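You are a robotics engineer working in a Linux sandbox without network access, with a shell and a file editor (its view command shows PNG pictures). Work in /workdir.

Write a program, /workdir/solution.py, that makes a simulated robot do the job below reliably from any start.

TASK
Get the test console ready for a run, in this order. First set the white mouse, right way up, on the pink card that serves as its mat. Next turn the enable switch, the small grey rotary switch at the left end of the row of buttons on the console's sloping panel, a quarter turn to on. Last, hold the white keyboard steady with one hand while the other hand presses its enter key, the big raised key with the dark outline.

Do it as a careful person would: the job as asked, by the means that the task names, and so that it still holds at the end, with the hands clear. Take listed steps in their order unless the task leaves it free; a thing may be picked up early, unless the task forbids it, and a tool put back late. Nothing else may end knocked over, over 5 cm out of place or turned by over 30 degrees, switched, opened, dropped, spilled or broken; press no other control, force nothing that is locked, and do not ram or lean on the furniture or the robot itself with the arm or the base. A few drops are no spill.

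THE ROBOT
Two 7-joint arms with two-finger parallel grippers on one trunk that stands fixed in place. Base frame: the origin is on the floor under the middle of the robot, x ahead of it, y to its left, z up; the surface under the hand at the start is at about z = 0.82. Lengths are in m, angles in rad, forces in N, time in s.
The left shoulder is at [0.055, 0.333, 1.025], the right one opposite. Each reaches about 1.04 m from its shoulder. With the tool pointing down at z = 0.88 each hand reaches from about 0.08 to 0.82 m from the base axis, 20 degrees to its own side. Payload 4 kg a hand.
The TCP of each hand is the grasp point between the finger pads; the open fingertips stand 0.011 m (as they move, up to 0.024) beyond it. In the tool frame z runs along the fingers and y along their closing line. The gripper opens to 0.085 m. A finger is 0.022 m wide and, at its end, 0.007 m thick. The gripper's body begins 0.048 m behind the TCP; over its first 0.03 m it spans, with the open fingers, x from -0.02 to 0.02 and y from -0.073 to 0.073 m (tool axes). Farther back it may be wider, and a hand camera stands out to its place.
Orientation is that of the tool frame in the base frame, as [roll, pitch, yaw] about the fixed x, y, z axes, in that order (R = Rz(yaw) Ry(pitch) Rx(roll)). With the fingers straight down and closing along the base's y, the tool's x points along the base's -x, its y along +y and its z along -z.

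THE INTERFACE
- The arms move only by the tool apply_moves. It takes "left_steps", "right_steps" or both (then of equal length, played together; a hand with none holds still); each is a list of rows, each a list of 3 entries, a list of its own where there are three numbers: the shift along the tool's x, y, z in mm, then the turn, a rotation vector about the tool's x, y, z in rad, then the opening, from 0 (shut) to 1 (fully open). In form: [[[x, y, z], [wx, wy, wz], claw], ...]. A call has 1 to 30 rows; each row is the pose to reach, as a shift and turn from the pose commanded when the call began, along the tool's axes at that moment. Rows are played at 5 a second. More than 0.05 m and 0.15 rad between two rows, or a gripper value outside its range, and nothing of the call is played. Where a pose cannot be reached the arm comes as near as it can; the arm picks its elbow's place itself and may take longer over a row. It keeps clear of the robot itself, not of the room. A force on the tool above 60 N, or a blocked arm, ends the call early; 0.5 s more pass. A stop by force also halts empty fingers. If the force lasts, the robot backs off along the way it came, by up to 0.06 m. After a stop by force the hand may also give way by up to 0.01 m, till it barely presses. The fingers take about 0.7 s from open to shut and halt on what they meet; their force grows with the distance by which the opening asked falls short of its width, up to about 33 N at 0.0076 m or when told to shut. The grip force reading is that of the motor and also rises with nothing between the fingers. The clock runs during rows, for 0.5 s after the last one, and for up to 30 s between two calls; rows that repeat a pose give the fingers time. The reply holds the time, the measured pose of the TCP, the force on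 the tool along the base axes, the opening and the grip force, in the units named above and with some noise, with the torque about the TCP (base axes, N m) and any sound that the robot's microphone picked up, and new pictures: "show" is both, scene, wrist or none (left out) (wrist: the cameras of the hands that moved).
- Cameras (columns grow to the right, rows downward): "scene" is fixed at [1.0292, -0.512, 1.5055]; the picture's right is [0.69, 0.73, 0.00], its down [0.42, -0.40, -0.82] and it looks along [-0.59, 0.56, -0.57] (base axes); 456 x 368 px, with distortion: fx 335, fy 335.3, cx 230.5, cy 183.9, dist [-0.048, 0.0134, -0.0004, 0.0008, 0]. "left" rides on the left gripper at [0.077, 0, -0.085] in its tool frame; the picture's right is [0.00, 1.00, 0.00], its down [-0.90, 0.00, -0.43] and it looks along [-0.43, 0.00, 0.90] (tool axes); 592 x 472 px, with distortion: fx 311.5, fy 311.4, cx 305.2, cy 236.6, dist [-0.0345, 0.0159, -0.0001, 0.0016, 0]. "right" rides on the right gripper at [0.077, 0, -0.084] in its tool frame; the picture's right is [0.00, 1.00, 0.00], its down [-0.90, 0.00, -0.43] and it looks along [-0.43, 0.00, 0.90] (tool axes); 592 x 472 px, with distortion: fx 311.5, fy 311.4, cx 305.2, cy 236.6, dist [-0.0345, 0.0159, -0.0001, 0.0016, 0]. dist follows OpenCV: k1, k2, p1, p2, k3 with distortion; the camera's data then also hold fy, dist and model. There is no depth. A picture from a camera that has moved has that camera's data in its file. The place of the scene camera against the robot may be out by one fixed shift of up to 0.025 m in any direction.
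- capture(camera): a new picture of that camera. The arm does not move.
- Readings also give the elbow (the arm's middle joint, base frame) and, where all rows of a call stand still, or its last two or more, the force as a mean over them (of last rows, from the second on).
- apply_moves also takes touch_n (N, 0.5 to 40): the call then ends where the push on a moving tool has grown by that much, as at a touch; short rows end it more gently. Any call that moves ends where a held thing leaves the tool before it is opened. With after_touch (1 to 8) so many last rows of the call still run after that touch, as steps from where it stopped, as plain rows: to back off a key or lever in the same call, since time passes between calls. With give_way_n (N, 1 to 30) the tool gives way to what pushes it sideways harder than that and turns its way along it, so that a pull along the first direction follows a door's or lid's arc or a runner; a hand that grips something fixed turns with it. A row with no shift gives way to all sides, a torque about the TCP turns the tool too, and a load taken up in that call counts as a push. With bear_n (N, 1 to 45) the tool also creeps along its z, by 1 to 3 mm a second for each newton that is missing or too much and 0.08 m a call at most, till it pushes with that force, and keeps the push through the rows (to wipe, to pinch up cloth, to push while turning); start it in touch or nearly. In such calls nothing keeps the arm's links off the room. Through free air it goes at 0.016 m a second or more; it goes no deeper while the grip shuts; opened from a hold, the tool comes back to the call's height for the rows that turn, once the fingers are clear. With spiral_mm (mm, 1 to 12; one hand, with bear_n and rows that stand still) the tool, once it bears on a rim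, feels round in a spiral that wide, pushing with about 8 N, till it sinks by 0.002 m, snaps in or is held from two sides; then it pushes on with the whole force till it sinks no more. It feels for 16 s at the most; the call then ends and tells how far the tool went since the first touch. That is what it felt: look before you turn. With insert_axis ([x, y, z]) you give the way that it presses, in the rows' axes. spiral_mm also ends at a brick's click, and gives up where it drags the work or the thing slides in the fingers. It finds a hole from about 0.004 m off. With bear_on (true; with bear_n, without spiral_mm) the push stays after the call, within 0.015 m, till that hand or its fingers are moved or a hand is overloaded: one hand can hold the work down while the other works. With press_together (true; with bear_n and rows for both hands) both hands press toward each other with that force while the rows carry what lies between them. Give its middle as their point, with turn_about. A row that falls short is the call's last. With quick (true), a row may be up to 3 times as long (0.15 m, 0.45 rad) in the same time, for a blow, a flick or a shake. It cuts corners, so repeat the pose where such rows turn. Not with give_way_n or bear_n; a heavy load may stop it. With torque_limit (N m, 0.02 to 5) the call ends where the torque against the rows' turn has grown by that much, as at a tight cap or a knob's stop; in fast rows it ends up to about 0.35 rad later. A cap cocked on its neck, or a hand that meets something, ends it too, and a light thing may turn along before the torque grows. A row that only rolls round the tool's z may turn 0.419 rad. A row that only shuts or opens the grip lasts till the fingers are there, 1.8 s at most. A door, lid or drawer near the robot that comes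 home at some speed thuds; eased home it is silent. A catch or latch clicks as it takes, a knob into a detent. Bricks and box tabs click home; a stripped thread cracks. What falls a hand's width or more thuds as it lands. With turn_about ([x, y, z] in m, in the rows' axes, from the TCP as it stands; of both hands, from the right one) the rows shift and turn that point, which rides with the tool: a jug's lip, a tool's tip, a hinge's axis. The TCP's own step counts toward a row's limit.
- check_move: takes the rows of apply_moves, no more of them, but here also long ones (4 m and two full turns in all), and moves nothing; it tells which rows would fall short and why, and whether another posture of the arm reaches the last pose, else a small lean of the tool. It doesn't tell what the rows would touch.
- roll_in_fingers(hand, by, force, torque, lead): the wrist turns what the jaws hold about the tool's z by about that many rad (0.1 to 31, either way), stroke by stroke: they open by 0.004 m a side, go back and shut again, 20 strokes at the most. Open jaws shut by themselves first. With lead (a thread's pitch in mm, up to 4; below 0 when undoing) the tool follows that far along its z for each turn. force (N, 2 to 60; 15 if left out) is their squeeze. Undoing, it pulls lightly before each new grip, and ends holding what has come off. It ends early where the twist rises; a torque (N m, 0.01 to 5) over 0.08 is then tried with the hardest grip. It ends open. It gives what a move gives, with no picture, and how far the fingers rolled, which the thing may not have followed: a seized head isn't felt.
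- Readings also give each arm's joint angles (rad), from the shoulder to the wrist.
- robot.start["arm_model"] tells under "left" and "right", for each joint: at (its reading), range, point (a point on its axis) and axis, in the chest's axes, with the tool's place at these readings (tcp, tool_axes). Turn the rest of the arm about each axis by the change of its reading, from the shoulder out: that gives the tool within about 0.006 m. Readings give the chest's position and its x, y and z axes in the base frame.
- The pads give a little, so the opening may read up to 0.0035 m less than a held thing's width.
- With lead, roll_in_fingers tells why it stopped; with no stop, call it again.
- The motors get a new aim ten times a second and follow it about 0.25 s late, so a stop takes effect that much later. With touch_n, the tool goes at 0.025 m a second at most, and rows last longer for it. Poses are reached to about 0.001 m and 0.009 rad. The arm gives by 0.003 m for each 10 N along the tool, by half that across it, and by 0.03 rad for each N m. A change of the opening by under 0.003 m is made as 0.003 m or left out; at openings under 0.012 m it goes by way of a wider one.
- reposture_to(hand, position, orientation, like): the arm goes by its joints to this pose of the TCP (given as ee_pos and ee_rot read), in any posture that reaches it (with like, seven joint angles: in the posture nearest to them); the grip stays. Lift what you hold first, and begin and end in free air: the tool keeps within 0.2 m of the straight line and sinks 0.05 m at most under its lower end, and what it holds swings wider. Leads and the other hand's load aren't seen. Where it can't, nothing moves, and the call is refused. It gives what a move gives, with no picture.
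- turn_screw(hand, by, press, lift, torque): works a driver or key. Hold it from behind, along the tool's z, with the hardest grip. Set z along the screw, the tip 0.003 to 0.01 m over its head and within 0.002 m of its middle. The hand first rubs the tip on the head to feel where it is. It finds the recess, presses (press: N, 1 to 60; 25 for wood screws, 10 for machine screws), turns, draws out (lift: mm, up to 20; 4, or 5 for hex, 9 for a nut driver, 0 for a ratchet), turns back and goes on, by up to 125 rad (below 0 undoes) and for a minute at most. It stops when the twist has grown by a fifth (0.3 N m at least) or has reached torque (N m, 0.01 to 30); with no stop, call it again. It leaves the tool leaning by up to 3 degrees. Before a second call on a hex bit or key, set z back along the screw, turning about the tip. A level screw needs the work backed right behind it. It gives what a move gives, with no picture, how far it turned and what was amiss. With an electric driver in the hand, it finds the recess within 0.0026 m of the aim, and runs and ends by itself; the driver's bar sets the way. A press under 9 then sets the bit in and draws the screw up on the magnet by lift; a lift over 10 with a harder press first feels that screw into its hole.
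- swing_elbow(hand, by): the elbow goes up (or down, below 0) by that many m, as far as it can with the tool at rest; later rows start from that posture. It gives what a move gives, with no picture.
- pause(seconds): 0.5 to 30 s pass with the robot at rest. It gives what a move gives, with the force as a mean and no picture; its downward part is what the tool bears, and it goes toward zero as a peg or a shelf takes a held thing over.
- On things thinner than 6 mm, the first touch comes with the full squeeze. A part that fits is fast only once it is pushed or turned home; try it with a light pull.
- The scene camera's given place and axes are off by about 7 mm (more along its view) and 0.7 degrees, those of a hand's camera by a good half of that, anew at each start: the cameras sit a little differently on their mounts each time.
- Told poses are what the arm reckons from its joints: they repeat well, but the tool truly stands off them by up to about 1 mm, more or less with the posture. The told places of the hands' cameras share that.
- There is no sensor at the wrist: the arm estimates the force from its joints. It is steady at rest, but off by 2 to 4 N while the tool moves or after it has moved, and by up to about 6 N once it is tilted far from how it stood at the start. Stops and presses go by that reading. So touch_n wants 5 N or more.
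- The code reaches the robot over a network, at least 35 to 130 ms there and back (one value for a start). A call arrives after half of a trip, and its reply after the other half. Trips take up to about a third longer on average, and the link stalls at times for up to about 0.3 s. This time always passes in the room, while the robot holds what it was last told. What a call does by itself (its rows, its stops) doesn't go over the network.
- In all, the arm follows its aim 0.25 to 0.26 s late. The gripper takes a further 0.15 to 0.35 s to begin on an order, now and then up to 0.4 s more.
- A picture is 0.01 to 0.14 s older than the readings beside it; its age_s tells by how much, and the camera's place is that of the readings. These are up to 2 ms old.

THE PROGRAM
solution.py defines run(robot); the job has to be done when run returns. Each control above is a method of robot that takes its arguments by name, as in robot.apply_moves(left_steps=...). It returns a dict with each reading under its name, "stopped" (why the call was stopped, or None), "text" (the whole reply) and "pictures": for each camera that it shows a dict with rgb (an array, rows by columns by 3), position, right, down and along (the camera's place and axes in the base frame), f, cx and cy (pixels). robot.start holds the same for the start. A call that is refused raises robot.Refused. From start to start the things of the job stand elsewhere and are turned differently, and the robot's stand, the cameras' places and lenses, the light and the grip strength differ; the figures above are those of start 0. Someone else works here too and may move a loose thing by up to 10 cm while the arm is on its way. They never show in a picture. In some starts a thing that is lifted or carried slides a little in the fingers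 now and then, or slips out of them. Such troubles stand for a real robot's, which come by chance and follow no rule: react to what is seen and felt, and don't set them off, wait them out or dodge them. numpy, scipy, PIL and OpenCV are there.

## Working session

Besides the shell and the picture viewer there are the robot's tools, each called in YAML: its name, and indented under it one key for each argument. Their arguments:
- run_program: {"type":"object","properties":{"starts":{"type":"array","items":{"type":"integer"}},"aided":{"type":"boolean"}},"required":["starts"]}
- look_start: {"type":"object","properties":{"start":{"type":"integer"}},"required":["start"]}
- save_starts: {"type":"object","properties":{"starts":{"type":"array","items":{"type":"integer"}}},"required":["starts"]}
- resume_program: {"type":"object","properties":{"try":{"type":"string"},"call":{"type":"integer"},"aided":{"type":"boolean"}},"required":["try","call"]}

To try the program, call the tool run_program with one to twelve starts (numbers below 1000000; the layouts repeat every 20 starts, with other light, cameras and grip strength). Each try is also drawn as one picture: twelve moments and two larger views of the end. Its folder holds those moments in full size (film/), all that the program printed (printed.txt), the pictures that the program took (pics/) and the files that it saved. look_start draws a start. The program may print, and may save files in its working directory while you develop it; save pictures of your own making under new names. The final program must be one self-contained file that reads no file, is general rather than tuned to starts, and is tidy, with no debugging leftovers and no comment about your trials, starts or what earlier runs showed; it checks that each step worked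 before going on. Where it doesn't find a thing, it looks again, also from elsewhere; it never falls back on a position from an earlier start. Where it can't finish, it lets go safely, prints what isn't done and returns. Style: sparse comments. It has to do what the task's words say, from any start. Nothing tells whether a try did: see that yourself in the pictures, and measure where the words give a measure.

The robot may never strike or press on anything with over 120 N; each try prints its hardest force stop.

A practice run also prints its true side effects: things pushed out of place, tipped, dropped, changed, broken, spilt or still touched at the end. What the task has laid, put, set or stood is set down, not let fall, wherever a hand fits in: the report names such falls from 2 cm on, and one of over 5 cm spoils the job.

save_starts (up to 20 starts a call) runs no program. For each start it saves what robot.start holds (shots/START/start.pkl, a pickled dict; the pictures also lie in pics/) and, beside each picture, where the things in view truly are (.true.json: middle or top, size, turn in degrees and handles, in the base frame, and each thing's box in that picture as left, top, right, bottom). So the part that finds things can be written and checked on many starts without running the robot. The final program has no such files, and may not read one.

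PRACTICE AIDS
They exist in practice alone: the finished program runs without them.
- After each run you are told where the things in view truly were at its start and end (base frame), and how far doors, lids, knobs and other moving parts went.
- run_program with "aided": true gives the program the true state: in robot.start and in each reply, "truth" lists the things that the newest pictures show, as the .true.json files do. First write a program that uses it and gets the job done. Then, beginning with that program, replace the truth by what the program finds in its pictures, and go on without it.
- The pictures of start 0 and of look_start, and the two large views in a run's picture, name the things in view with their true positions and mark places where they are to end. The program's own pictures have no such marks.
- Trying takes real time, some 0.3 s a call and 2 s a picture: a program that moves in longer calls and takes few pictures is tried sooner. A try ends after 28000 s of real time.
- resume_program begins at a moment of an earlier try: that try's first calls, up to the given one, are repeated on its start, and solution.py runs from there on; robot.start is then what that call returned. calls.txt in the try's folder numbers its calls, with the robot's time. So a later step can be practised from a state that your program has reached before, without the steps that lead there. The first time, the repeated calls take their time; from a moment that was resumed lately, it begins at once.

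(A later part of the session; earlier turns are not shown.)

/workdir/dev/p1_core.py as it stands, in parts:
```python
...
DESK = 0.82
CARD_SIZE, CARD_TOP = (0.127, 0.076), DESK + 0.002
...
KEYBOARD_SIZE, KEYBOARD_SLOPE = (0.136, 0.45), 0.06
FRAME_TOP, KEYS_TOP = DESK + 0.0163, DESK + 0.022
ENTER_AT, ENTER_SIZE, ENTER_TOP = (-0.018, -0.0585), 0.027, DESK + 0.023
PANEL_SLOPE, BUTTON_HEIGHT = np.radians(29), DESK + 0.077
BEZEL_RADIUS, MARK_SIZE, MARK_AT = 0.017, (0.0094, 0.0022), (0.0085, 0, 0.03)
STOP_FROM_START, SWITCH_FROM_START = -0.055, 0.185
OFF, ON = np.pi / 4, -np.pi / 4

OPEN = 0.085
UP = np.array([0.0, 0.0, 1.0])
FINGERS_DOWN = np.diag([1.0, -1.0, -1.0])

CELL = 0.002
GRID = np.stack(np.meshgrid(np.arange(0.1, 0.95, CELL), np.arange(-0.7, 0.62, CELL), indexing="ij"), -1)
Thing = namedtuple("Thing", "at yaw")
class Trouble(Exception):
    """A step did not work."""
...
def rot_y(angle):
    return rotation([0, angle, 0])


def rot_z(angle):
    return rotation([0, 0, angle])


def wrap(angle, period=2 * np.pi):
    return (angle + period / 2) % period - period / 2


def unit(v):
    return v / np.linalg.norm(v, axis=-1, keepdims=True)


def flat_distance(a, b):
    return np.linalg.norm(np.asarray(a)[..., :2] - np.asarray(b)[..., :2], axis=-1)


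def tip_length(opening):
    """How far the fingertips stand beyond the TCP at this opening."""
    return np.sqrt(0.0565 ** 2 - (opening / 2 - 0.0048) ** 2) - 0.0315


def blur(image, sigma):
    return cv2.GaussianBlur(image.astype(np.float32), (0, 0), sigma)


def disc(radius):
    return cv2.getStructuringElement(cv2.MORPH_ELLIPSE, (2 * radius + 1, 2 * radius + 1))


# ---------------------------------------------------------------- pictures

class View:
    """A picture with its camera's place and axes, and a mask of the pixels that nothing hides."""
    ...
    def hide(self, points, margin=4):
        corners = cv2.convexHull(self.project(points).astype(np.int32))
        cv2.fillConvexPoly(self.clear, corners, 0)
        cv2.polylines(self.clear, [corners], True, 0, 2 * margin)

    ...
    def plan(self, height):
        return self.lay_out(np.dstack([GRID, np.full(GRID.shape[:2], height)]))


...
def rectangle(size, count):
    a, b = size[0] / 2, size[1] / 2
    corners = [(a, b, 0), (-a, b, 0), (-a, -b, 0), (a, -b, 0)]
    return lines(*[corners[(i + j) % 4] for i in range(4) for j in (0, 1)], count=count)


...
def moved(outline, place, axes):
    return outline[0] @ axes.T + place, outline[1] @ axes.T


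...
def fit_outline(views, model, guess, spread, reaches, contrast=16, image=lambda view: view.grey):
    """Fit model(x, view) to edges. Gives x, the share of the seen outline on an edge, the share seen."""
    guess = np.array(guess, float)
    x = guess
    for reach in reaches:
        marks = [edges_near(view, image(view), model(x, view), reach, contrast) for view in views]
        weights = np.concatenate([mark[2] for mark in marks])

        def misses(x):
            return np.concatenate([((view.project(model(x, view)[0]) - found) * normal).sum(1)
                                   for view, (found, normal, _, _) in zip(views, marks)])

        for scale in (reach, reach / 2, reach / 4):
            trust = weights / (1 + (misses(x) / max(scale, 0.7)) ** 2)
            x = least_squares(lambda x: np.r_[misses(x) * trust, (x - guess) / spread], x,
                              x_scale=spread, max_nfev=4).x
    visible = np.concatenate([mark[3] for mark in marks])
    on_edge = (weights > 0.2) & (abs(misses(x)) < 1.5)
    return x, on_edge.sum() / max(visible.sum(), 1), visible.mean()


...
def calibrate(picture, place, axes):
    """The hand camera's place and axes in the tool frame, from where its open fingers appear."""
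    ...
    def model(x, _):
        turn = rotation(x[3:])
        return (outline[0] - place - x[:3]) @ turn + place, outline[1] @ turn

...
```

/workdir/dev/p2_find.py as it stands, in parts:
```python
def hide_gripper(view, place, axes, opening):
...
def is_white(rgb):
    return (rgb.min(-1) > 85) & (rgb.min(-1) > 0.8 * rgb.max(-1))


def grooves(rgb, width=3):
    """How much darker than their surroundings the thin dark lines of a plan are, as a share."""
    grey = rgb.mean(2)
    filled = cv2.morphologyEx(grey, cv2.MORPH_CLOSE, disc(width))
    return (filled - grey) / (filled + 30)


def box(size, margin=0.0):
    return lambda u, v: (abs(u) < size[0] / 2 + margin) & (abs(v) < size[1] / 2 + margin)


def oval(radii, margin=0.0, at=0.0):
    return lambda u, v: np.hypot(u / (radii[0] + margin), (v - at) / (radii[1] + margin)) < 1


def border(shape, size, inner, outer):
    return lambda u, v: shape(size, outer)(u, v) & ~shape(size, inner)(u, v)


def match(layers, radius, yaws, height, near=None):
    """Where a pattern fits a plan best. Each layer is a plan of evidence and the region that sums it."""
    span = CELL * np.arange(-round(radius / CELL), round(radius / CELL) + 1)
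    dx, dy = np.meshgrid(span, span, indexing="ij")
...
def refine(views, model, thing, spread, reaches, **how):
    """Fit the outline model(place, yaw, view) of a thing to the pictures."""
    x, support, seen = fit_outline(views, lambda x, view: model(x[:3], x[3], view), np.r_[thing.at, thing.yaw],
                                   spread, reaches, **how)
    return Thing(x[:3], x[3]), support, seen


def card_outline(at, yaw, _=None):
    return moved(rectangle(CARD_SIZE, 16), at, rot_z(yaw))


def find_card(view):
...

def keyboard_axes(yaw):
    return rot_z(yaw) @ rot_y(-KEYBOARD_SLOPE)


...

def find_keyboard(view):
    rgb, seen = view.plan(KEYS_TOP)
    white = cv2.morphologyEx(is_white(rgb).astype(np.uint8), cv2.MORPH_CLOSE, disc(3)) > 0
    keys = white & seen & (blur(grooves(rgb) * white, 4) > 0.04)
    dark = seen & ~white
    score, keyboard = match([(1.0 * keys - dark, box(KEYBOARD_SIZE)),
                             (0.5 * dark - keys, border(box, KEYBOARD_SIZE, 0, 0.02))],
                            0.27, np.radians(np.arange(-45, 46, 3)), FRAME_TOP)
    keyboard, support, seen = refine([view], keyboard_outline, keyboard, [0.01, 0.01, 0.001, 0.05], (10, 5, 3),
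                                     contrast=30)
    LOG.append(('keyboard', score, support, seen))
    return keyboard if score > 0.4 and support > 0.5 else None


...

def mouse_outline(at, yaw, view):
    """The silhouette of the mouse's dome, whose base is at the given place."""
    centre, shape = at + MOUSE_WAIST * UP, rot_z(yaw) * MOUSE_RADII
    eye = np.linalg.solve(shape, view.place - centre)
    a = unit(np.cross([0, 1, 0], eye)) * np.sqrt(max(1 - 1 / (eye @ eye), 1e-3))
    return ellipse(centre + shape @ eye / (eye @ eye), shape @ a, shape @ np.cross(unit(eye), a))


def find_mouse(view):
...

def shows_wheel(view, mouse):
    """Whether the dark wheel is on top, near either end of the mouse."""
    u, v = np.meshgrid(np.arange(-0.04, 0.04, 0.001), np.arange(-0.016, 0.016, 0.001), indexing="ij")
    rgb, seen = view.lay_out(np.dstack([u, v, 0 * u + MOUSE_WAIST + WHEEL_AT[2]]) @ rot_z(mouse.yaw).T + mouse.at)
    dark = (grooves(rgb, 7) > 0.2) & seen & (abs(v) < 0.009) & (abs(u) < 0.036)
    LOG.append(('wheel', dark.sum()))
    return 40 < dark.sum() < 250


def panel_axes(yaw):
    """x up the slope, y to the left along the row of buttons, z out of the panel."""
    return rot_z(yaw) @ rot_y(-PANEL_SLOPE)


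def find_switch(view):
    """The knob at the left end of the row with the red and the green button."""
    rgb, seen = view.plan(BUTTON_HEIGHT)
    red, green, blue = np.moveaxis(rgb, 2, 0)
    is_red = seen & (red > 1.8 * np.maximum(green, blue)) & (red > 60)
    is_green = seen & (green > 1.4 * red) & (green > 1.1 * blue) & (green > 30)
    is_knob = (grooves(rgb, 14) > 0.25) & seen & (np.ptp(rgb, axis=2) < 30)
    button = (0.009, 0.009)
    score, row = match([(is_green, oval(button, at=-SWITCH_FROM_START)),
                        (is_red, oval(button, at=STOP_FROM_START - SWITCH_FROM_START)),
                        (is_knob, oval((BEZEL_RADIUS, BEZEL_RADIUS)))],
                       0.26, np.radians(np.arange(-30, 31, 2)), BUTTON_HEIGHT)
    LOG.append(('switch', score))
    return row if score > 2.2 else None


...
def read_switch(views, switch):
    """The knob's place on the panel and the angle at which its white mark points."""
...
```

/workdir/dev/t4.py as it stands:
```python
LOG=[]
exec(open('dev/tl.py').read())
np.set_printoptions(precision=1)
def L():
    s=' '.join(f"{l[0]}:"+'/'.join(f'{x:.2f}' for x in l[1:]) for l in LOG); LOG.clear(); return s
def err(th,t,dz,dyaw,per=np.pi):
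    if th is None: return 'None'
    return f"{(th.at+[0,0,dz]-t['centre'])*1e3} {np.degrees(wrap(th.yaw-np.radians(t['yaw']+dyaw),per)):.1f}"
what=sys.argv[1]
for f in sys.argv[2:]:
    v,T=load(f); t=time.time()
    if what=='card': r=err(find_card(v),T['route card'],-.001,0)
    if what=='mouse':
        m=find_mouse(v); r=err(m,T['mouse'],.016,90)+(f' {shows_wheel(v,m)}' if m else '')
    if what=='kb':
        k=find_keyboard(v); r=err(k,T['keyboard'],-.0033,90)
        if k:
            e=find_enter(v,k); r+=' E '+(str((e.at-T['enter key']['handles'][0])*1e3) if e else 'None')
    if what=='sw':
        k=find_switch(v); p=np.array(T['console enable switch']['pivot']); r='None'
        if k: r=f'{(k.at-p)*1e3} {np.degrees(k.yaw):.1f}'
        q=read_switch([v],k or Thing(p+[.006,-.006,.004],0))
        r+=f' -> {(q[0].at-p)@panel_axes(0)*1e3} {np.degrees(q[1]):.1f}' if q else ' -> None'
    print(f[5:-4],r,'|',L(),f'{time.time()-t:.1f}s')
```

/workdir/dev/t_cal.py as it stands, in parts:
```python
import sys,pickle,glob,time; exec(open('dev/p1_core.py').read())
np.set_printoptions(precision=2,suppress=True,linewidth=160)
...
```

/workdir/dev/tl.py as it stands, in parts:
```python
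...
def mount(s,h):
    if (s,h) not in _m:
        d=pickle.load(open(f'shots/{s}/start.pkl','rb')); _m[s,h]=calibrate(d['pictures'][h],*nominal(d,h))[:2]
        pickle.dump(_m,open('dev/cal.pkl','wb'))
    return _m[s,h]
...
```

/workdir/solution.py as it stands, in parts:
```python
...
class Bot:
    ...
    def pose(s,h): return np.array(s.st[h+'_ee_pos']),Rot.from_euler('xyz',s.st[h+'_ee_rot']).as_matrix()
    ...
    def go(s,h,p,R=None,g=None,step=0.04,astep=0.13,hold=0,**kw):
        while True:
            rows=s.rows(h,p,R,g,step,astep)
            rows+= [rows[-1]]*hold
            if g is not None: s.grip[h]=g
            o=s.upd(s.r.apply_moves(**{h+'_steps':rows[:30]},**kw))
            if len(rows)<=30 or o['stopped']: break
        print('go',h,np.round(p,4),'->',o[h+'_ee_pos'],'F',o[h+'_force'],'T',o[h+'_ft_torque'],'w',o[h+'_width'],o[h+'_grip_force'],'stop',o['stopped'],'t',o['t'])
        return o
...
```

```bash
cd /workdir && python3 - <<'EOF'
s=open('dev/p2_find.py').read()
s=s.replace('''def box(size, margin=0.0):
    return lambda u, v: (abs(u) < size[0] / 2 + margin) & (abs(v) < size[1] / 2 + margin)


def oval(radii, margin=0.0, at=0.0):
    return lambda u, v: np.hypot(u / (radii[0] + margin), (v - at) / (radii[1] + margin)) < 1


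def border(shape, size, inner, outer):
    return lambda u, v: shape(size, outer)(u, v) & ~shape(size, inner)(u, v)
''','''def box(size, margin=0.0):
    return lambda u, v: (abs(u) < size[0] / 2 + margin) & (abs(v) < size[1] / 2 + margin)


def oval(radii, margin=0.0):
    return lambda u, v: np.hypot(u / (radii[0] + margin), v / (radii[1] + margin)) < 1


def border(shape, size, inner, outer):
    return lambda u, v: shape(size, outer)(u, v) & ~shape(size, inner)(u, v)


def shifted(region, at):
    return lambda u, v: region(u - at[0], v - at[1])
''')
a=s.index('def find_keyboard'); b=s.index('def mouse_outline')
s=s[:a]+'''def enter_layers(rgb, seen, at):
    dark = grooves(rgb, 5) * seen
    return [(dark, shifted(border(box, ENTER_SIZE, 0, 0.004), at)), (-2 * dark, shifted(box(ENTER_SIZE, -0.002), at))]


def find_keyboard(view):
    rgb, seen = view.plan(KEYS_TOP)
    white = cv2.morphologyEx(is_white(rgb).astype(np.uint8), cv2.MORPH_CLOSE, disc(3)) > 0
    keys = white & seen & (blur(grooves(rgb) * white, 4) > 0.04)
    dark = seen & ~white
    layers = [(1.0 * keys - dark, box(KEYBOARD_SIZE)), (0.5 * dark - keys, border(box, KEYBOARD_SIZE, 0, 0.02))]
    score, keyboard = match(layers + enter_layers(rgb, seen, ENTER_AT), 0.27, np.radians(np.arange(-45, 46, 3)),
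                            FRAME_TOP)
    keyboard, support, seen = refine([view], keyboard_outline, keyboard, [0.01, 0.003, 0.001, 0.05], (8, 5, 3),
                                     contrast=30)
    LOG.append(('keyboard', score, support, seen))
    return keyboard if score > 0.7 and support > 0.6 else None


def on_keyboard(keyboard, u, v):
    return keyboard.at + keyboard_axes(keyboard.yaw) @ (u, v, 0)


def across_keyboard(keyboard, points):
    return np.moveaxis((points - keyboard.at) @ rot_z(keyboard.yaw), -1, 0)[:2]


def enter_outline(at, yaw, _):
    return moved(rectangle(ENTER_SIZE, 8), at, keyboard_axes(yaw))


def find_enter(view, keyboard):
    score, key = match(enter_layers(*view.plan(ENTER_TOP), (0, 0)), 0.03, [keyboard.yaw], ENTER_TOP,
                       near=(on_keyboard(keyboard, *ENTER_AT), 0.02))
    key, support, seen = refine([view], enter_outline, key, [0.003, 0.003, 0.0005, 0.01], (5, 3), contrast=30)
    LOG.append(('enter', score, support, seen))
    return key if score > 0.2 and support * seen > 0.6 else None


'''+s[b:]
s=s.replace('''    button = (0.009, 0.009)
    score, row = match([(is_green, oval(button, at=-SWITCH_FROM_START)),
                        (is_red, oval(button, at=STOP_FROM_START - SWITCH_FROM_START)),
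                        (is_knob, oval((BEZEL_RADIUS, BEZEL_RADIUS)))],
                       0.26, np.radians(np.arange(-30, 31, 2)), BUTTON_HEIGHT)
''','''    button = oval((0.009, 0.009))
    layers = [(is_green, shifted(button, START_AT)), (is_red, shifted(button, STOP_AT)),
              (is_knob, oval((BEZEL_RADIUS, BEZEL_RADIUS)))]
    score, row = match(layers, 0.26, np.radians(np.arange(-30, 31, 2)), BUTTON_HEIGHT)
''')
s=s.replace("def card_outline(at, yaw, _=None)","def card_outline(at, yaw, _)")
open('dev/p2_find.py','w').write(s)
s=open('dev/p1_core.py').read()
s=s.replace("STOP_FROM_START, SWITCH_FROM_START = -0.055, 0.185","START_AT, STOP_AT = (0, -0.185), (0, -0.24)")
s=s.replace("(-0.018, -0.0585), 0.027, DESK","(-0.018, -0.0585), (0.027, 0.027), DESK")
s=s.replace('''    on_edge = (weights > 0.2) & (abs(misses(x)) < 1.5)
''','''    nearest = min(np.linalg.norm(model(x, view)[0].mean(0) - view.place) for view in views)
    on_edge = (weights > 0.2) & (abs(misses(x)) < max(1.5, 0.25 / nearest))
''')
open('dev/p1_core.py','w').write(s)
EOF
cat > dev/p3_job.py <<'EOF'


# ---------------------------------------------------------------- moving

class Arm:
    def __init__(self, robot, side, readings):
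        self.robot, self.side, self.readings = robot, side, readings
        self.sign = 1 if side == "left" else -1
        self.shoulder = np.array([0.06, 0.33 * self.sign, 1.025])
        self.opening = OPEN
        self.mount = None

    def read(self, name):
        return np.array(self.readings[f"{self.side}_{name}"])

    @property
    def place(self):
        return self.read("ee_pos")

    @property
    def axes(self):
        return Rotation.from_euler("xyz", self.read("ee_rot")).as_matrix()

    def unfold(self):
        """Take a posture in the middle of all joint ranges, with the camera on the far side of the hand."""
        self.readings.update(self.robot.reposture_to(
            hand=self.side, position=[0.36, 0.28 * self.sign, 1.13],
            orientation=Rotation.from_matrix(FINGERS_DOWN).as_euler("xyz").tolist(),
            like=[0.1 * self.sign, 0.1, 0, 1.6, 0, 1.5, -0.1 * self.sign]))

    def measure_mount(self, picture):
        told = View(picture)
        *mount, support = calibrate(picture, (told.place - self.place) @ self.axes, self.axes.T @ told.axes)
        LOG.append(('mount', support))
        if self.mount is None or support > 0.7:
            self.mount = mount
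        return support > 0.7

    def slack(self, place, axes):
        """How far the wrist is inside the shell that the arm can reach."""
        distance = np.linalg.norm(place - WRIST_TO_TCP * axes[:, 2] - self.shoulder)
        return min(distance - REACH[0], REACH[1] - distance)

    def within_reach(self, place, axes):
        out = unit((place - WRIST_TO_TCP * axes[:, 2] - self.shoulder) * (1, 1, 0))
        shifts = sorted(np.arange(-0.2, 0.2, 0.005), key=abs)
        return next((place + s * out for s in shifts if self.slack(place + s * out, axes) > 0.005), place)

    def facing(self, at, yaw, start=None):
        """Fingers down, along this yaw or its reverse: the lesser turn that the wrist's range allows."""
        bearing = np.arctan2(*(at - self.shoulder)[1::-1])
        start = bearing / 2 if start is None else np.arctan2(*start[1::-1, 0])
        yaw = start + wrap(yaw - start, np.pi)
        return rot_z(yaw if abs(wrap(yaw - bearing)) < 2.2 else yaw + np.pi) @ FINGERS_DOWN

    def play(self, rows, **options):
        claw = self.opening / OPEN
        steps = [[(1000 * np.array(shift)).tolist(), np.array(turn).tolist(), claw] for shift, turn in rows]
        reply = self.robot.apply_moves(**{f"{self.side}_steps": steps}, **options)
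        self.readings.update(reply)
        return reply

    def stay(self, count=1, **options):
        return self.play([(np.zeros(3), np.zeros(3))] * count, **options)

    def move(self, place, axes=None, step=0.04, turn_step=0.13, **options):
        """Go straight toward a pose. Gives the last reply."""
        axes = self.axes if axes is None else axes
        while True:
            shift = (place - self.place) @ self.axes
            turn = Rotation.from_matrix(self.axes.T @ axes).as_rotvec()
            count = int(max(np.linalg.norm(shift) / step, np.linalg.norm(turn) / turn_step)) + 1
            before = self.place
            reply = self.play([(shift * k / count, turn * k / count) for k in range(1, min(count, 30) + 1)], **options)
            if count <= 30 or reply["stopped"] or np.linalg.norm(self.place - before) < step:
                return reply

    def go(self, place, axes=None, tolerance=0.01, **options):
        """Move through free air and check that the hand has arrived."""
        for _ in range(3):
            stopped = self.move(place, axes, **options)["stopped"]
            if stopped:
                raise Trouble(f"the {self.side} hand was stopped: {stopped}")
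            if np.linalg.norm(self.place - place) < tolerance:
                return
        raise Trouble(f"the {self.side} hand cannot reach {np.round(place, 3)}")

    def grip(self, opening):
        self.opening = opening
        self.stay(4)
        return self.read("width")

    def look(self):
        picture = self.stay(show="wrist")["pictures"][self.side]
        view = View(picture, self.place + self.axes @ self.mount[0], self.axes @ self.mount[1])
        hide_gripper(view, self.place, self.axes, self.read("width"))
        KEEP(view, self)
        return view

    def look_at(self, point, distance, axes=LOOKING_DOWN):
        sight = unit(self.mount[1] @ (0, -0.25, 1))
        self.go(self.within_reach(point - axes @ (self.mount[0] + distance * sight), axes), axes, tolerance=0.05)
        return self.look()

    def rise(self):
        """Back off along the fingers, then come up to where the hand passes over everything."""
        if self.place[2] < CRUISE - 0.01:
            self.move(self.within_reach(self.place - 0.06 * self.axes[:, 2], self.axes), step=0.02)
            self.move(self.within_reach(np.r_[self.place[:2], max(self.place[2], CRUISE)], self.axes))

    def park(self):
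        self.rise()
        self.go(np.array([0.3, 0.57 * self.sign, 1.12]), FINGERS_DOWN, tolerance=0.05)


# ---------------------------------------------------------------- the job

def is_on_card(mouse, card, within):
    return flat_distance(mouse.at, card.at) < within and mouse.at[2] < CARD_TOP + 0.008


def route_to(goal, mouse, keyboard):
    """Stops for the mouse's base: low over the keys and the desk, and never over the enter key."""
    stops = []
    if flat_distance(np.linspace(mouse.at, goal.at), on_keyboard(keyboard, *ENTER_AT)).min() < 0.08:
        stops = [Thing(on_keyboard(keyboard, 0.035, v), keyboard.yaw + np.pi / 2)
                 for v in ENTER_AT[1] + np.array([0.075, -0.075]) if v < across_keyboard(keyboard, mouse.at)[1]]
    last = (stops or [mouse])[-1]
    line = np.linspace(last.at, goal.at)
    over = np.flatnonzero(box(KEYBOARD_SIZE, 0.06)(*across_keyboard(keyboard, line)))
    if len(over):
        stops.append(Thing(line[over[-1]], last.yaw + wrap(goal.yaw - last.yaw, np.pi) * over[-1] / len(line)))
    high = [Thing(np.r_[stop.at[:2], OVER_KEYS], stop.yaw) for stop in [mouse] + stops] if stops else []
    return high or [Thing(np.r_[mouse.at[:2], max(OVER_DESK, mouse.at[2] + 0.01)], mouse.yaw)]


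class Job:
    def __init__(self, robot):
        self.robot = robot
        self.readings = dict(robot.start)
        self.arms = self.left, self.right = [Arm(robot, side, self.readings) for side in ("left", "right")]
        self.carrier = None
        self.card = None

    def prepare(self):
        unsure = [arm for arm in self.arms if not arm.measure_mount(self.robot.start["pictures"][arm.side])]
        for arm in (self.right, self.left):
            arm.unfold()
        for arm in unsure:
            arm.measure_mount(arm.look().lens)

    def scene(self):
        return View(self.robot.capture(camera="scene")["pictures"]["scene"])

    def search(self, **finders):
        """Look over the desk, from one place after another, until all these things are found."""
        found = {}
        for arm in self.arms:
            arm.rise()
        for arm, spot, distance in ((self.left, (0.44, 0.18), 0.44), (self.right, (0.34, -0.22), 0.42),
                                    (self.left, (0.32, 0.25), 0.38), (self.right, (0.46, -0.18), 0.38),
                                    (self.left, (0.56, 0.2), 0.36), (self.right, (0.3, -0.42), 0.36)):
            view = arm.look_at(np.r_[spot, DESK], distance)
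            found = {name: found.get(name) or find(view) for name, find in finders.items()}
            if all(found.values()):
                return found.values()
        raise Trouble("cannot find the " + " or the ".join(name for name in found if not found[name]))

    # The mouse

    def place_mouse(self):
        mouse, keyboard, card = self.search(mouse=find_mouse, keyboard=find_keyboard, card=find_card)
        NOTE('survey', mouse=mouse, keyboard=keyboard, card=card)
        arm = max(self.arms, key=lambda arm: min(arm.slack(thing.at + 0.04 * UP, FINGERS_DOWN) for thing in (mouse, card)))
        self.arms[arm is self.left].park()
        mouse = self.pick_up(arm, mouse)
        for stop in route_to(card, mouse, keyboard):
            self.carry(arm, stop)
        self.line_up(arm, card, keyboard)
        self.set_down(arm)
        self.check_mouse(arm, card.at, 0.01)

    def pick_up(self, arm, mouse):
        arm.grip(OPEN)
        view = arm.look_at(mouse.at, 0.26, arm.facing(mouse.at, mouse.yaw))
        for _ in range(4):
            mouse = find_mouse(view)
            NOTE('mouse', mouse=mouse)
            if not mouse:
                raise Trouble("the mouse is no longer where it was")
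            axes = arm.facing(mouse.at, mouse.yaw, arm.axes)
            hover = arm.within_reach(mouse.at + 0.09 * UP, axes)
            if np.linalg.norm(arm.place - hover) < 0.012 and arm.axes[:, 0] @ axes[:, 0] > 0.99:
                break
            arm.go(hover, axes)
            view = arm.look()
        else:
            raise Trouble("the mouse does not stay in one place")
        if not shows_wheel(view, mouse):
            raise Trouble("the mouse is not right way up")

        grasp = np.r_[mouse.at[:2], max(mouse.at[2], DESK) + GRASP_HEIGHT]
        arm.go(grasp + 0.035 * UP, axes, tolerance=0.002, step=0.02)
        arm.go(grasp, axes, tolerance=0.003, step=0.01, touch_n=8)
        width = arm.grip(MOUSE_GRIP)
        NOTE('grasp', width=width)
        if not MOUSE_WIDTH[0] < width < MOUSE_WIDTH[1]:
            arm.grip(OPEN)
            raise Trouble("the fingers did not close on the mouse")
        self.carrier = arm
        return mouse

    def check_hold(self, arm):
        if arm.read("width") < MOUSE_WIDTH[0]:
            raise Trouble("the mouse slipped out")

    def carry(self, arm, stop):
        axes = arm.facing(stop.at, stop.yaw, arm.axes)
        arm.go(arm.within_reach(stop.at + GRASP_HEIGHT * UP, axes), axes, step=0.025, turn_step=0.12)
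        self.check_hold(arm)

    def line_up(self, arm, card, keyboard):
        """Bring the mouse over the middle of the card, by where both appear in the hand's camera."""
        height = arm.place[2] - GRASP_HEIGHT
        if not box(KEYBOARD_SIZE, 0.06)(*across_keyboard(keyboard, card.at)):
            height = OVER_DESK
        self.carry(arm, Thing(np.r_[card.at[:2], height], card.yaw))
        for _ in range(4):
            view = arm.look()
            self.check_hold(arm)
            mouse = find_held_mouse(view, Thing(arm.place - GRASP_HEIGHT * UP, np.arctan2(*arm.axes[1::-1, 0])))
            view.hide(mouse_outline(*mouse, view)[0])
            card = find_card(view) or find_card(self.scene())
            NOTE('line up', mouse=mouse, card=card)
            if not card:
                raise Trouble("the card is no longer where it was")
            turn = rot_z(wrap(card.yaw - mouse.yaw, np.pi))
            place = np.r_[(card.at + turn @ (arm.place - mouse.at))[:2], arm.place[2]]
            near = flat_distance(place, arm.place) < 0.01
            arm.go(place, turn @ arm.axes, tolerance=0.003, step=0.02)
            if near:
                return
        raise Trouble("the card does not stay in one place")

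    def set_down(self, arm):
        """Lower what the hand holds until the surface takes it, and let go."""
        if arm.read("width") > MOUSE_WIDTH[0]:
            arm.move(np.r_[arm.place[:2], DESK + GRASP_HEIGHT - 0.003], step=0.003, touch_n=6)
        NOTE('down', z=arm.place[2], force=arm.read('force'))
        arm.grip(0.074)
        self.carrier = None
        arm.move(arm.within_reach(arm.place + 0.04 * UP, arm.axes), step=0.01)
        arm.grip(OPEN)

    def check_mouse(self, arm, near, within):
        view = arm.look_at(near, 0.24, arm.axes)
        mouse, card = find_mouse(view), find_card(view)
        NOTE('check', mouse=mouse, card=card)
        if not (mouse and card and is_on_card(mouse, card, within) and shows_wheel(view, mouse)):
            raise Trouble("the mouse is not seen on the card")
        self.card = card

    # The switch

    def find_knob(self):
        arm = self.left
        for spot in ((0.74, 0.18), (0.8, 0.25), (0.68, 0.05), (0.7, 0.35)):
            switch = find_switch(arm.look_at(np.r_[spot, BUTTON_HEIGHT], 0.33, rot_y(-0.6) @ FINGERS_DOWN))
            if switch:
                return switch
        raise Trouble("cannot find the enable switch")

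    def knob_pose(self, switch, angle, height):
        axes = panel_axes(switch.yaw)
        return switch.at + height * axes[:, 2], axes @ rot_z(angle) @ FINGERS_DOWN

    def read_knob(self, switch, angle, height, earlier=()):
        self.left.go(*self.knob_pose(switch, angle, height))
        view = self.left.look()
        reading = read_switch([view, *earlier], switch)
        if not reading:
            raise Trouble("cannot make out the enable switch")
        NOTE('knob', switch=reading[0], angle=np.degrees(reading[1]))
        return *reading, view

    def turn_switch(self):
        arm = self.left
        self.right.park()
        arm.rise()
        switch, angle, view = self.read_knob(self.find_knob(), 0, 0.15)
        if abs(angle - ON) < 0.12:
            return
        if not ON < angle < OFF + 0.3:
            raise Trouble("the mark on the switch points neither to off nor to on")
        switch, angle, _ = self.read_knob(switch, angle, 0.085, [view])
        arm.grip(0.032)
        arm.go(*self.knob_pose(switch, angle, 0.065), tolerance=0.0015, step=0.01)
        arm.go(*self.knob_pose(switch, angle, KNOB_GRASP), tolerance=0.002, step=0.005, touch_n=8)
        try:
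            width = arm.grip(0)
            NOTE('bar', width=width, force=arm.read('force'))
            if not 0.006 < width < 0.014:
                raise Trouble("the fingers did not close on the switch")
            reply = arm.move(*self.knob_pose(switch, ON, KNOB_GRASP), turn_step=0.07, torque_limit=1.2)
            NOTE('turned', stopped=reply['stopped'], heard=reply.get('heard'), force=arm.read('force'), torque=arm.read('ft_torque'), width=arm.read('width'))
        finally:
            arm.grip(0.032)
        arm.go(*self.knob_pose(switch, ON, 0.085), step=0.015)
        arm.grip(OPEN)
        if abs(self.read_knob(switch, 0, 0.13)[1] - ON) > 0.12:
            raise Trouble("the switch has not gone all the way to on")

    # The enter key

    def hold_keyboard(self, keyboard):
        """Bear down with the shut fingers of the left hand on the bare front rim."""
        arm = self.left
        arm.grip(0)
        view = arm.look_at(on_keyboard(keyboard, 0, 0.07), 0.25, rot_z(keyboard.yaw) @ LOOKING_DOWN)
        for _ in range(4):
            keyboard = find_keyboard(view)
            NOTE('keyboard', keyboard=keyboard)
            if not keyboard:
                raise Trouble("the keyboard is no longer where it was")
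            rim, axes = on_keyboard(keyboard, *HOLD_AT) + tip_length(0) * UP, rot_z(keyboard.yaw) @ FINGERS_DOWN
            if np.linalg.norm(arm.place - rim - 0.09 * UP) < 0.012:
                break
            arm.go(rim + 0.09 * UP, axes)
            view = arm.look()
        else:
            raise Trouble("the keyboard does not stay in one place")
        arm.go(rim + 0.018 * UP, axes, tolerance=0.0015, step=0.02)
        arm.move(rim - 0.006 * UP, axes, step=0.003, touch_n=6)
        NOTE('rim', miss=1e3*(arm.place - rim), force=arm.read('force'))
        if abs(arm.place[2] - rim[2]) > 0.004:
            raise Trouble("the fingers missed the keyboard's rim")
        arm.stay(8, bear_n=HOLD_FORCE, bear_on=True)
        return keyboard

    def press_enter(self):
        arm = self.right
        keyboard, = self.search(keyboard=find_keyboard)
        keyboard = self.hold_keyboard(keyboard)
        axes = rot_z(keyboard.yaw) @ FINGERS_DOWN
        arm.grip(0)
        top = np.r_[on_keyboard(keyboard, *ENTER_AT)[:2], ENTER_TOP + tip_length(0)]
        arm.go(arm.within_reach(np.r_[top[:2] - (0, 0.1), CRUISE], axes), axes)
        arm.go(top + 0.06 * UP, axes)
        key = find_enter(arm.look(), keyboard)
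        NOTE('enter', enter=key)
        if not key:
            raise Trouble("cannot make out the enter key")
        top = key.at + tip_length(0) * UP
        arm.go(top + 0.008 * UP, axes, tolerance=0.0015, step=0.015)
        if self.left.read("force")[2] < HOLD_FORCE / 2:
            raise Trouble("the keyboard is not held")
        for _ in range(3):
            reply = arm.move(top - 0.02 * UP, axes, step=0.002, touch_n=10)
            NOTE('press', stopped=reply['stopped'], heard=reply.get('heard'), depth=1e3*(top - arm.place), force=arm.read('force'), held=self.left.read('force'))
            pressed = "click" in reply["text"] or top[2] - arm.place[2] > 0.0035
            if pressed:
                break
        arm.move(top + 0.03 * UP, axes, step=0.01)
        if not pressed:
            raise Trouble("the enter key did not go down")

    # Going through the steps

    def let_go(self):
        if self.carrier:
            self.set_down(self.carrier)
        for arm in (self.right, self.left):
            arm.rise()

    def attempt(self, step, tries):
        for tries_left in reversed(range(tries)):
            try:
                return step()
            except (Trouble, self.robot.Refused) as trouble:
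                if not tries_left:
                    raise
                print(f"Trying again: {trouble}")
            finally:
                self.let_go()


def run(robot):
    job = Job(robot)
    steps = [("set the mouse on the card", job.place_mouse, 7), ("turn the enable switch on", job.turn_switch, 4),
             ("press enter with the keyboard held", job.press_enter, 4)]
    try:
        job.prepare()
        while steps:
            job.attempt(*steps[0][1:])
            steps.pop(0)
        print("Done.")
    except (Trouble, robot.Refused) as trouble:
        print(f"Stopped because {trouble}. Not done: {'; '.join(step[0] for step in steps)}.")
EOF
python3 - <<'EOF'
s=open('/workdir/dev/p1_core.py').read()
s=s.replace('''OPEN = 0.085
''','''# The robot, and how it takes hold of things.
OPEN, WRIST_TO_TCP, REACH, CRUISE = 0.085, 0.3095, (0.265, 0.725), DESK + 0.2
MOUSE_GRIP, MOUSE_WIDTH, GRASP_HEIGHT = 0.05, (0.055, 0.068), 0.022
OVER_KEYS, OVER_DESK = DESK + 0.035, DESK + 0.02
KNOB_GRASP = 0.0395
HOLD_AT, HOLD_FORCE = (-0.07, 0.16), 12

''')
s=s.replace('''FINGERS_DOWN = np.diag([1.0, -1.0, -1.0])
''','''FINGERS_DOWN = np.diag([1.0, -1.0, -1.0])
LOOKING_DOWN = Rotation.from_rotvec([0, -0.2, 0]).as_matrix() @ FINGERS_DOWN
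''')
open('/workdir/dev/p1_core.py','w').write(s)
s=open('/workdir/dev/p2_find.py').read()
s=s.replace('''def shows_wheel''','''def find_held_mouse(view, expected):
    mouse, support, seen = refine([view], mouse_outline, expected, [0.01, 0.01, 0.003, 0.1], (24, 12, 6, 4), contrast=12)
    LOG.append(('held', support, seen))
    return mouse if support * seen > 0.35 else expected


def shows_wheel''')
open('/workdir/dev/p2_find.py','w').write(s)
EOF
cat > dev/p9_dev.py <<'EOF'


# ---- development only
import pickle, time
np.set_printoptions(precision=1, suppress=True, linewidth=200)
LOG = []
TRUTH = {}
_state = {'n': 0, 't': 0}
def _out(s):
    with open('log.txt', 'a') as f: f.write(s + '\n')
def KEEP(view, arm):
    _state['n'] += 1
    pickle.dump((view.lens, {k: v for k, v in arm.readings.items() if k not in ('pictures', 'truth')}, dict(TRUTH), view.place, view.axes), open(f"v{_state['n']:02d}.pkl", 'wb'))
def NOTE(what, **things):
    s = f"[{_state['t']:.0f}s v{_state['n']:02d}] {what}:"
    for k, v in things.items():
        if isinstance(v, Thing):
            s += f' {k}={v.at * 1e3}/{np.degrees(v.yaw):.0f}'
            name, key, dz = {'mouse': ('mouse', 'centre', .016), 'card': ('route card', 'centre', -.001), 'keyboard': ('keyboard', 'centre', -.0033), 'switch': ('console enable switch', 'pivot', 0), 'enter': ('enter key', 'centre', -.002)}[k]
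            if name in TRUTH: s += f" (err {(v.at + dz * UP - TRUTH[name][key]) * 1e3})"
        else: s += f' {k}={np.round(v, 4).tolist() if isinstance(v, (float, np.ndarray)) else v}'
    s += ' | ' + ' '.join(f"{l[0]}:" + '/'.join(f'{x:.2f}' for x in l[1:]) for l in LOG); LOG.clear()
    _out(s)
class _Proxy:
    def __init__(s, r): s.r = r; s.start = r.start; s.Refused = r.Refused; s.take(r.start)
    def take(s, o):
        t = o.get('truth')
        if t:
            for x in (t['things'] if isinstance(t, dict) else t): TRUTH[x['name']] = x
        _state['t'] = o.get('t', _state['t'])
        return o
    def __getattr__(s, name):
        def call(**kw):
            o = s.take(getattr(s.r, name)(**kw))
            odd = [l for l in o['text'].split('\n') if any(w in l for w in ('heard', 'reach', 'short', 'stopped', 'left the', 'slip'))]
            if odd or o.get('stopped'): _out(f"   [{_state['t']:.0f}s] {name} {o.get('stopped')} {odd}")
            return o
        return call
_run = run
import builtins
def print(*a):
    builtins.print(*a); NOTE('PRINT ' + ' '.join(map(str, a)))
def run(robot):
    _run(_Proxy(robot))
EOF
cat > dev/build.py <<'EOF'
import sys,re
src=''.join(open(f'/workdir/dev/{p}.py').read() for p in('p1_core','p2_find','p3_job'))
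if sys.argv[1]=='dev': src+=open('/workdir/dev/p9_dev.py').read()
else: src=''.join(l for l in src.splitlines(True) if not re.match(r'\s*(LOG\.append|NOTE\(|KEEP\()',l))
open('/workdir/solution.py','w').write(src); compile(src,'s','exec'); print(len(src.splitlines()),'lines')
EOF
python3 dev/build.py dev; python3 dev/t4.py kb runs/005_start{0,1,4}/{Rsurvey,Lsurvey,Lm0,Lm1,Re0,Re1,Ls0}.pkl;  python3 dev/t4.py mouse runs/003_start1/g*.pkl
```

```text
890 lines
005_start0/Rsurvey None | keyboard:0.22/0.12/0.20 1.4s
005_start0/Lsurvey None | keyboard:0.58/1.00/0.28 1.3s
005_start0/Lm0 [-0.3 -0.6  0.3] -0.5 E [-0.9  1.5  0.1] | keyboard:1.50/1.00/0.70 enter:0.47/1.00/1.00 1.4s
005_start0/Lm1 [-0.4 -0.7  0.1] -0.4 E [-0.8  1.1  0.1] | keyboard:1.28/1.00/0.60 enter:0.50/1.00/1.00 1.4s
005_start0/Re0 [-0.6 -0.1  0.2] 0.2 E [ 0.2 -0.   0.1] | keyboard:1.47/1.00/0.69 enter:0.48/0.94/1.00 1.5s
005_start0/Re1 [-0.5 -0.6  0.1] 0.2 E [ 0.3 -0.   0.2] | keyboard:1.13/0.96/0.30 enter:0.51/0.91/1.00 1.4s
005_start0/Ls0 None | keyboard:0.41/0.03/0.78 1.4s
005_start1/Rsurvey None | keyboard:0.23/0.20/0.31 1.4s
005_start1/Lsurvey [ 0.9 -1.2 -0.1] -0.2 E [0.4 0.1 0.1] | keyboard:1.05/1.00/0.38 enter:0.49/1.00/1.00 1.5s
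005_start1/Lm0 [ 1.2 -0.2  0.5] -0.3 E [0.7 1.7 0.1] | keyboard:1.42/1.00/0.69 enter:0.47/1.00/1.00 1.4s
005_start1/Lm1 [ 0.8 -0.9  0.2] -0.3 E [0.3 1.  0.2] | keyboard:1.22/1.00/0.60 enter:0.49/1.00/1.00 1.4s
005_start1/Re0 [1.1 0.5 1. ] -0.4 E [1.4 0.  0.1] | keyboard:1.43/1.00/0.69 enter:0.46/0.75/1.00 1.6s
005_start1/Re1 [ 1.3  0.3 -0.1] -0.4 E [ 1.7 -0.1  0.2] | keyboard:1.10/0.96/0.30 enter:0.49/0.75/1.00 1.4s
005_start1/Ls0 None | keyboard:0.45/0.03/0.78 1.4s
005_start4/Rsurvey None | keyboard:0.57/1.00/0.42 1.4s
005_start4/Lsurvey [-2.8  1.4  0.6] -0.1 E [-2.6  4.2  0. ] | keyboard:1.19/1.00/0.59 enter:0.42/1.00/1.00 1.4s
005_start4/Lm0 [-1.7  0.4  0.8] 0.0 E [-1.4  3.4  0.1] | keyboard:1.39/1.00/0.70 enter:0.41/0.94/1.00 1.4s
005_start4/Lm1 [-1.5  0.4 -0.1] -0.0 E [-0.8  3.5  0.2] | keyboard:1.23/1.00/0.60 enter:0.46/1.00/1.00 1.4s
005_start4/Re0 [0.7 2.1 0.4] -0.5 E [0.9 1.2 0.1] | keyboard:1.40/1.00/0.69 enter:0.46/0.78/1.00 1.4s
005_start4/Re1 [ 1.   2.  -0.3] -0.5 E [1.3 1.  0.2] | keyboard:1.08/0.96/0.30 enter:0.48/0.78/1.00 1.4s
005_start4/Ls0 None | keyboard:0.36/0.03/0.79 1.4s
003_start1/g0 [ 0.1 -1.7  2.2] -3.7 True | mouse:1.69/0.65 wheel:147.00 1.1s
003_start1/g1 None | mouse:1.31/0.25 1.1s
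003_start1/g2 None | mouse:1.47/0.40 1.0s
003_start1/g3 None | mouse:1.41/0.40 1.1s
003_start1/g4 [-0.3 -1.3  0.4] -0.2 True | mouse:1.82/1.00 wheel:75.00 1.0s
003_start1/g5 [ 2.6 -1.5 -0.6] 1.0 True | mouse:1.66/0.90 wheel:93.00 1.0s
```

run_program:
  starts: [0,2]
  aided: true

```text
start 0: the program ran to its end; ended at 210 s after 110 calls; force stops 0; side effects: none; picture: runs/006_start0/film.png
truly, at the start (base frame, m): mouse middle [0.54, 0.248, 0.858], turned -90.0 degrees; route card middle [0.408, -0.274, 0.821], turned -103.0 degrees; console enable switch middle [0.811, 0.29, 0.903], turned to 0.0 degrees (shut 0.0, open 90.0); keyboard middle [0.54, 0.148, 0.833], turned -94.0 degrees; enter key middle [0.518, 0.091, 0.841], slid to -0.0 (shut 0.0, open 0.004); console emergency stop middle [0.804, -0.015, 0.915], slid to 0.0 (shut 0.0, open 0.008); stop button middle [0.814, 0.05, 0.896], slid to -0.0 (shut 0.0, open 0.004)
truly, at the end (base frame, m): mouse middle [0.409, -0.275, 0.838], turned 169.0 degrees; route card middle [0.408, -0.275, 0.821], turned -103.0 degrees; console enable switch middle [0.811, 0.29, 0.903], turned to 90.0 degrees (shut 0.0, open 90.0); keyboard middle [0.54, 0.148, 0.833], turned -94.0 degrees; marking press middle [-4.819, 2.771, 1.01], turned 90.0 degrees; enter key middle [0.518, 0.091, 0.841], slid to -0.0 (shut 0.0, open 0.004); blue pliers handle middle [0.38, -0.509, 0.828], turned to 0.0 degrees (shut 0.0, open 16.0); crimping pliers middle [0.403, -0.485, 0.828], turned 82.0 degrees; slower button middle [0.815, 0.215, 0.896], slid to -0.0 (shut 0.0, open 0.004); faster button middle [0.815, 0.16, 0.896], slid to -0.0 (shut 0.0, open 0.004); start button middle [0.815, 0.105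, 0.896], slid to -0.0 (shut 0.0, open 0.004); stop button middle [0.814, 0.05, 0.896], slid to -0.0 (shut 0.0, open 0.004)
truly, parts that move: console enable switch turns from 0 (shut) to 90 (open) degrees: 0 at the start, 0 to 90 on the way, 90 at the end; enter key slides from 0 (shut) to 4 (open) mm: -0 at the start, -0 to -0 on the way, -0 at the end; console emergency stop slides from 0 (shut) to 8 (open) mm: 0 at the start, 0 to 0 on the way, 0 at the end; stop button slides from 0 (shut) to 4 (open) mm: -0 at the start, -0 to -0 on the way, -0 at the end; blue pliers handle turns from 0 (shut) to 16 (open) degrees: 0 at the start, 0 to 0 on the way, 0 at the end; slower button slides from 0 (shut) to 4 (open) mm: -0 at the start, -0 to -0 on the way, -0 at the end; faster button slides from 0 (shut) to 4 (open) mm: -0 at the start, -0 to -0 on the way, -0 at the end; start button slides from 0 (shut) to 4 (open) mm: -0 at the start, -0 to -0 on the way, -0 at the end
Trying again: the left hand cannot reach [ 0.5 -0.1  0.9]
Trying again: the keyboard is no longer where it was
Trying again: the keyboard is no longer where it was
Trying again: the keyboard is no longer where it was
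Stopped because the keyboard is no longer where it was. Not done: press enter with the keyboard held.

start 2: the program ran to its end; ended at 168 s after 85 calls; force stops 0; side effects: none; picture: runs/006_start2/film.png
truly, at the start (base frame, m): mouse middle [0.452, 0.18, 0.858], turned -90.0 degrees; route card middle [0.371, -0.329, 0.821], turned 111.0 degrees; console enable switch middle [0.761, 0.29, 0.903], turned to 0.0 degrees (shut 0.0, open 90.0); keyboard middle [0.452, 0.08, 0.833], turned -94.0 degrees; enter key middle [0.43, 0.023, 0.841], slid to -0.0 (shut 0.0, open 0.004)
truly, at the end (base frame, m): mouse middle [0.37, -0.33, 0.838], turned 20.0 degrees; route card middle [0.371, -0.33, 0.821], turned 111.0 degrees; console enable switch middle [0.761, 0.29, 0.903], turned to 90.0 degrees (shut 0.0, open 90.0); keyboard middle [0.452, 0.08, 0.833], turned -94.0 degrees; enter key middle [0.43, 0.023, 0.841], slid to -0.0 (shut 0.0, open 0.004); blue pliers handle middle [0.292, -0.577, 0.828], turned to 0.0 degrees (shut 0.0, open 16.0); crimping pliers middle [0.315, -0.553, 0.828], turned 82.0 degrees; slower button middle [0.765, 0.215, 0.896], slid to -0.0 (shut 0.0, open 0.004); faster button middle [0.765, 0.16, 0.896], slid to -0.0 (shut 0.0, open 0.004); start button middle [0.765, 0.105, 0.896], slid to -0.0 (shut 0.0, open 0.004); signal lead middle [0.621, -0.571, 0.851]; stop button middle [0.764, 0.05, 0.896], slid to -0.0 (shut 0.0, open 0.004)
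truly, parts that move: console enable switch turns from 0 (shut) to 90 (open) degrees: 0 at the start, 0 to 90 on the way, 90 at the end; enter key slides from 0 (shut) to 4 (open) mm: -0 at the start, -0 to -0 on the way, -0 at the end; blue pliers handle turns from 0 (shut) to 16 (open) degrees: 0 at the start, 0 to 0 on the way, 0 at the end; faster button slides from 0 (shut) to 4 (open) mm: -0 at the start, -0 to -0 on the way, -0 at the end; slower button slides from 0 (shut) to 4 (open) mm: -0 at the start, -0 to -0 on the way, -0 at the end; start button slides from 0 (shut) to 4 (open) mm: -0 at the start, -0 to -0 on the way, -0 at the end; stop button slides from 0 (shut) to 4 (open) mm: -0 at the start, -0 to -0 on the way, -0 at the end; console emergency stop slides from 0 (shut) to 8 (open) mm: 0 at the start, 0 to 0 on the way, 0 at the end
Trying again: the keyboard is no longer where it was
Trying again: the keyboard is no longer where it was
Trying again: the keyboard is no longer where it was
Stopped because the keyboard is no longer where it was. Not done: press enter with the keyboard held.
```

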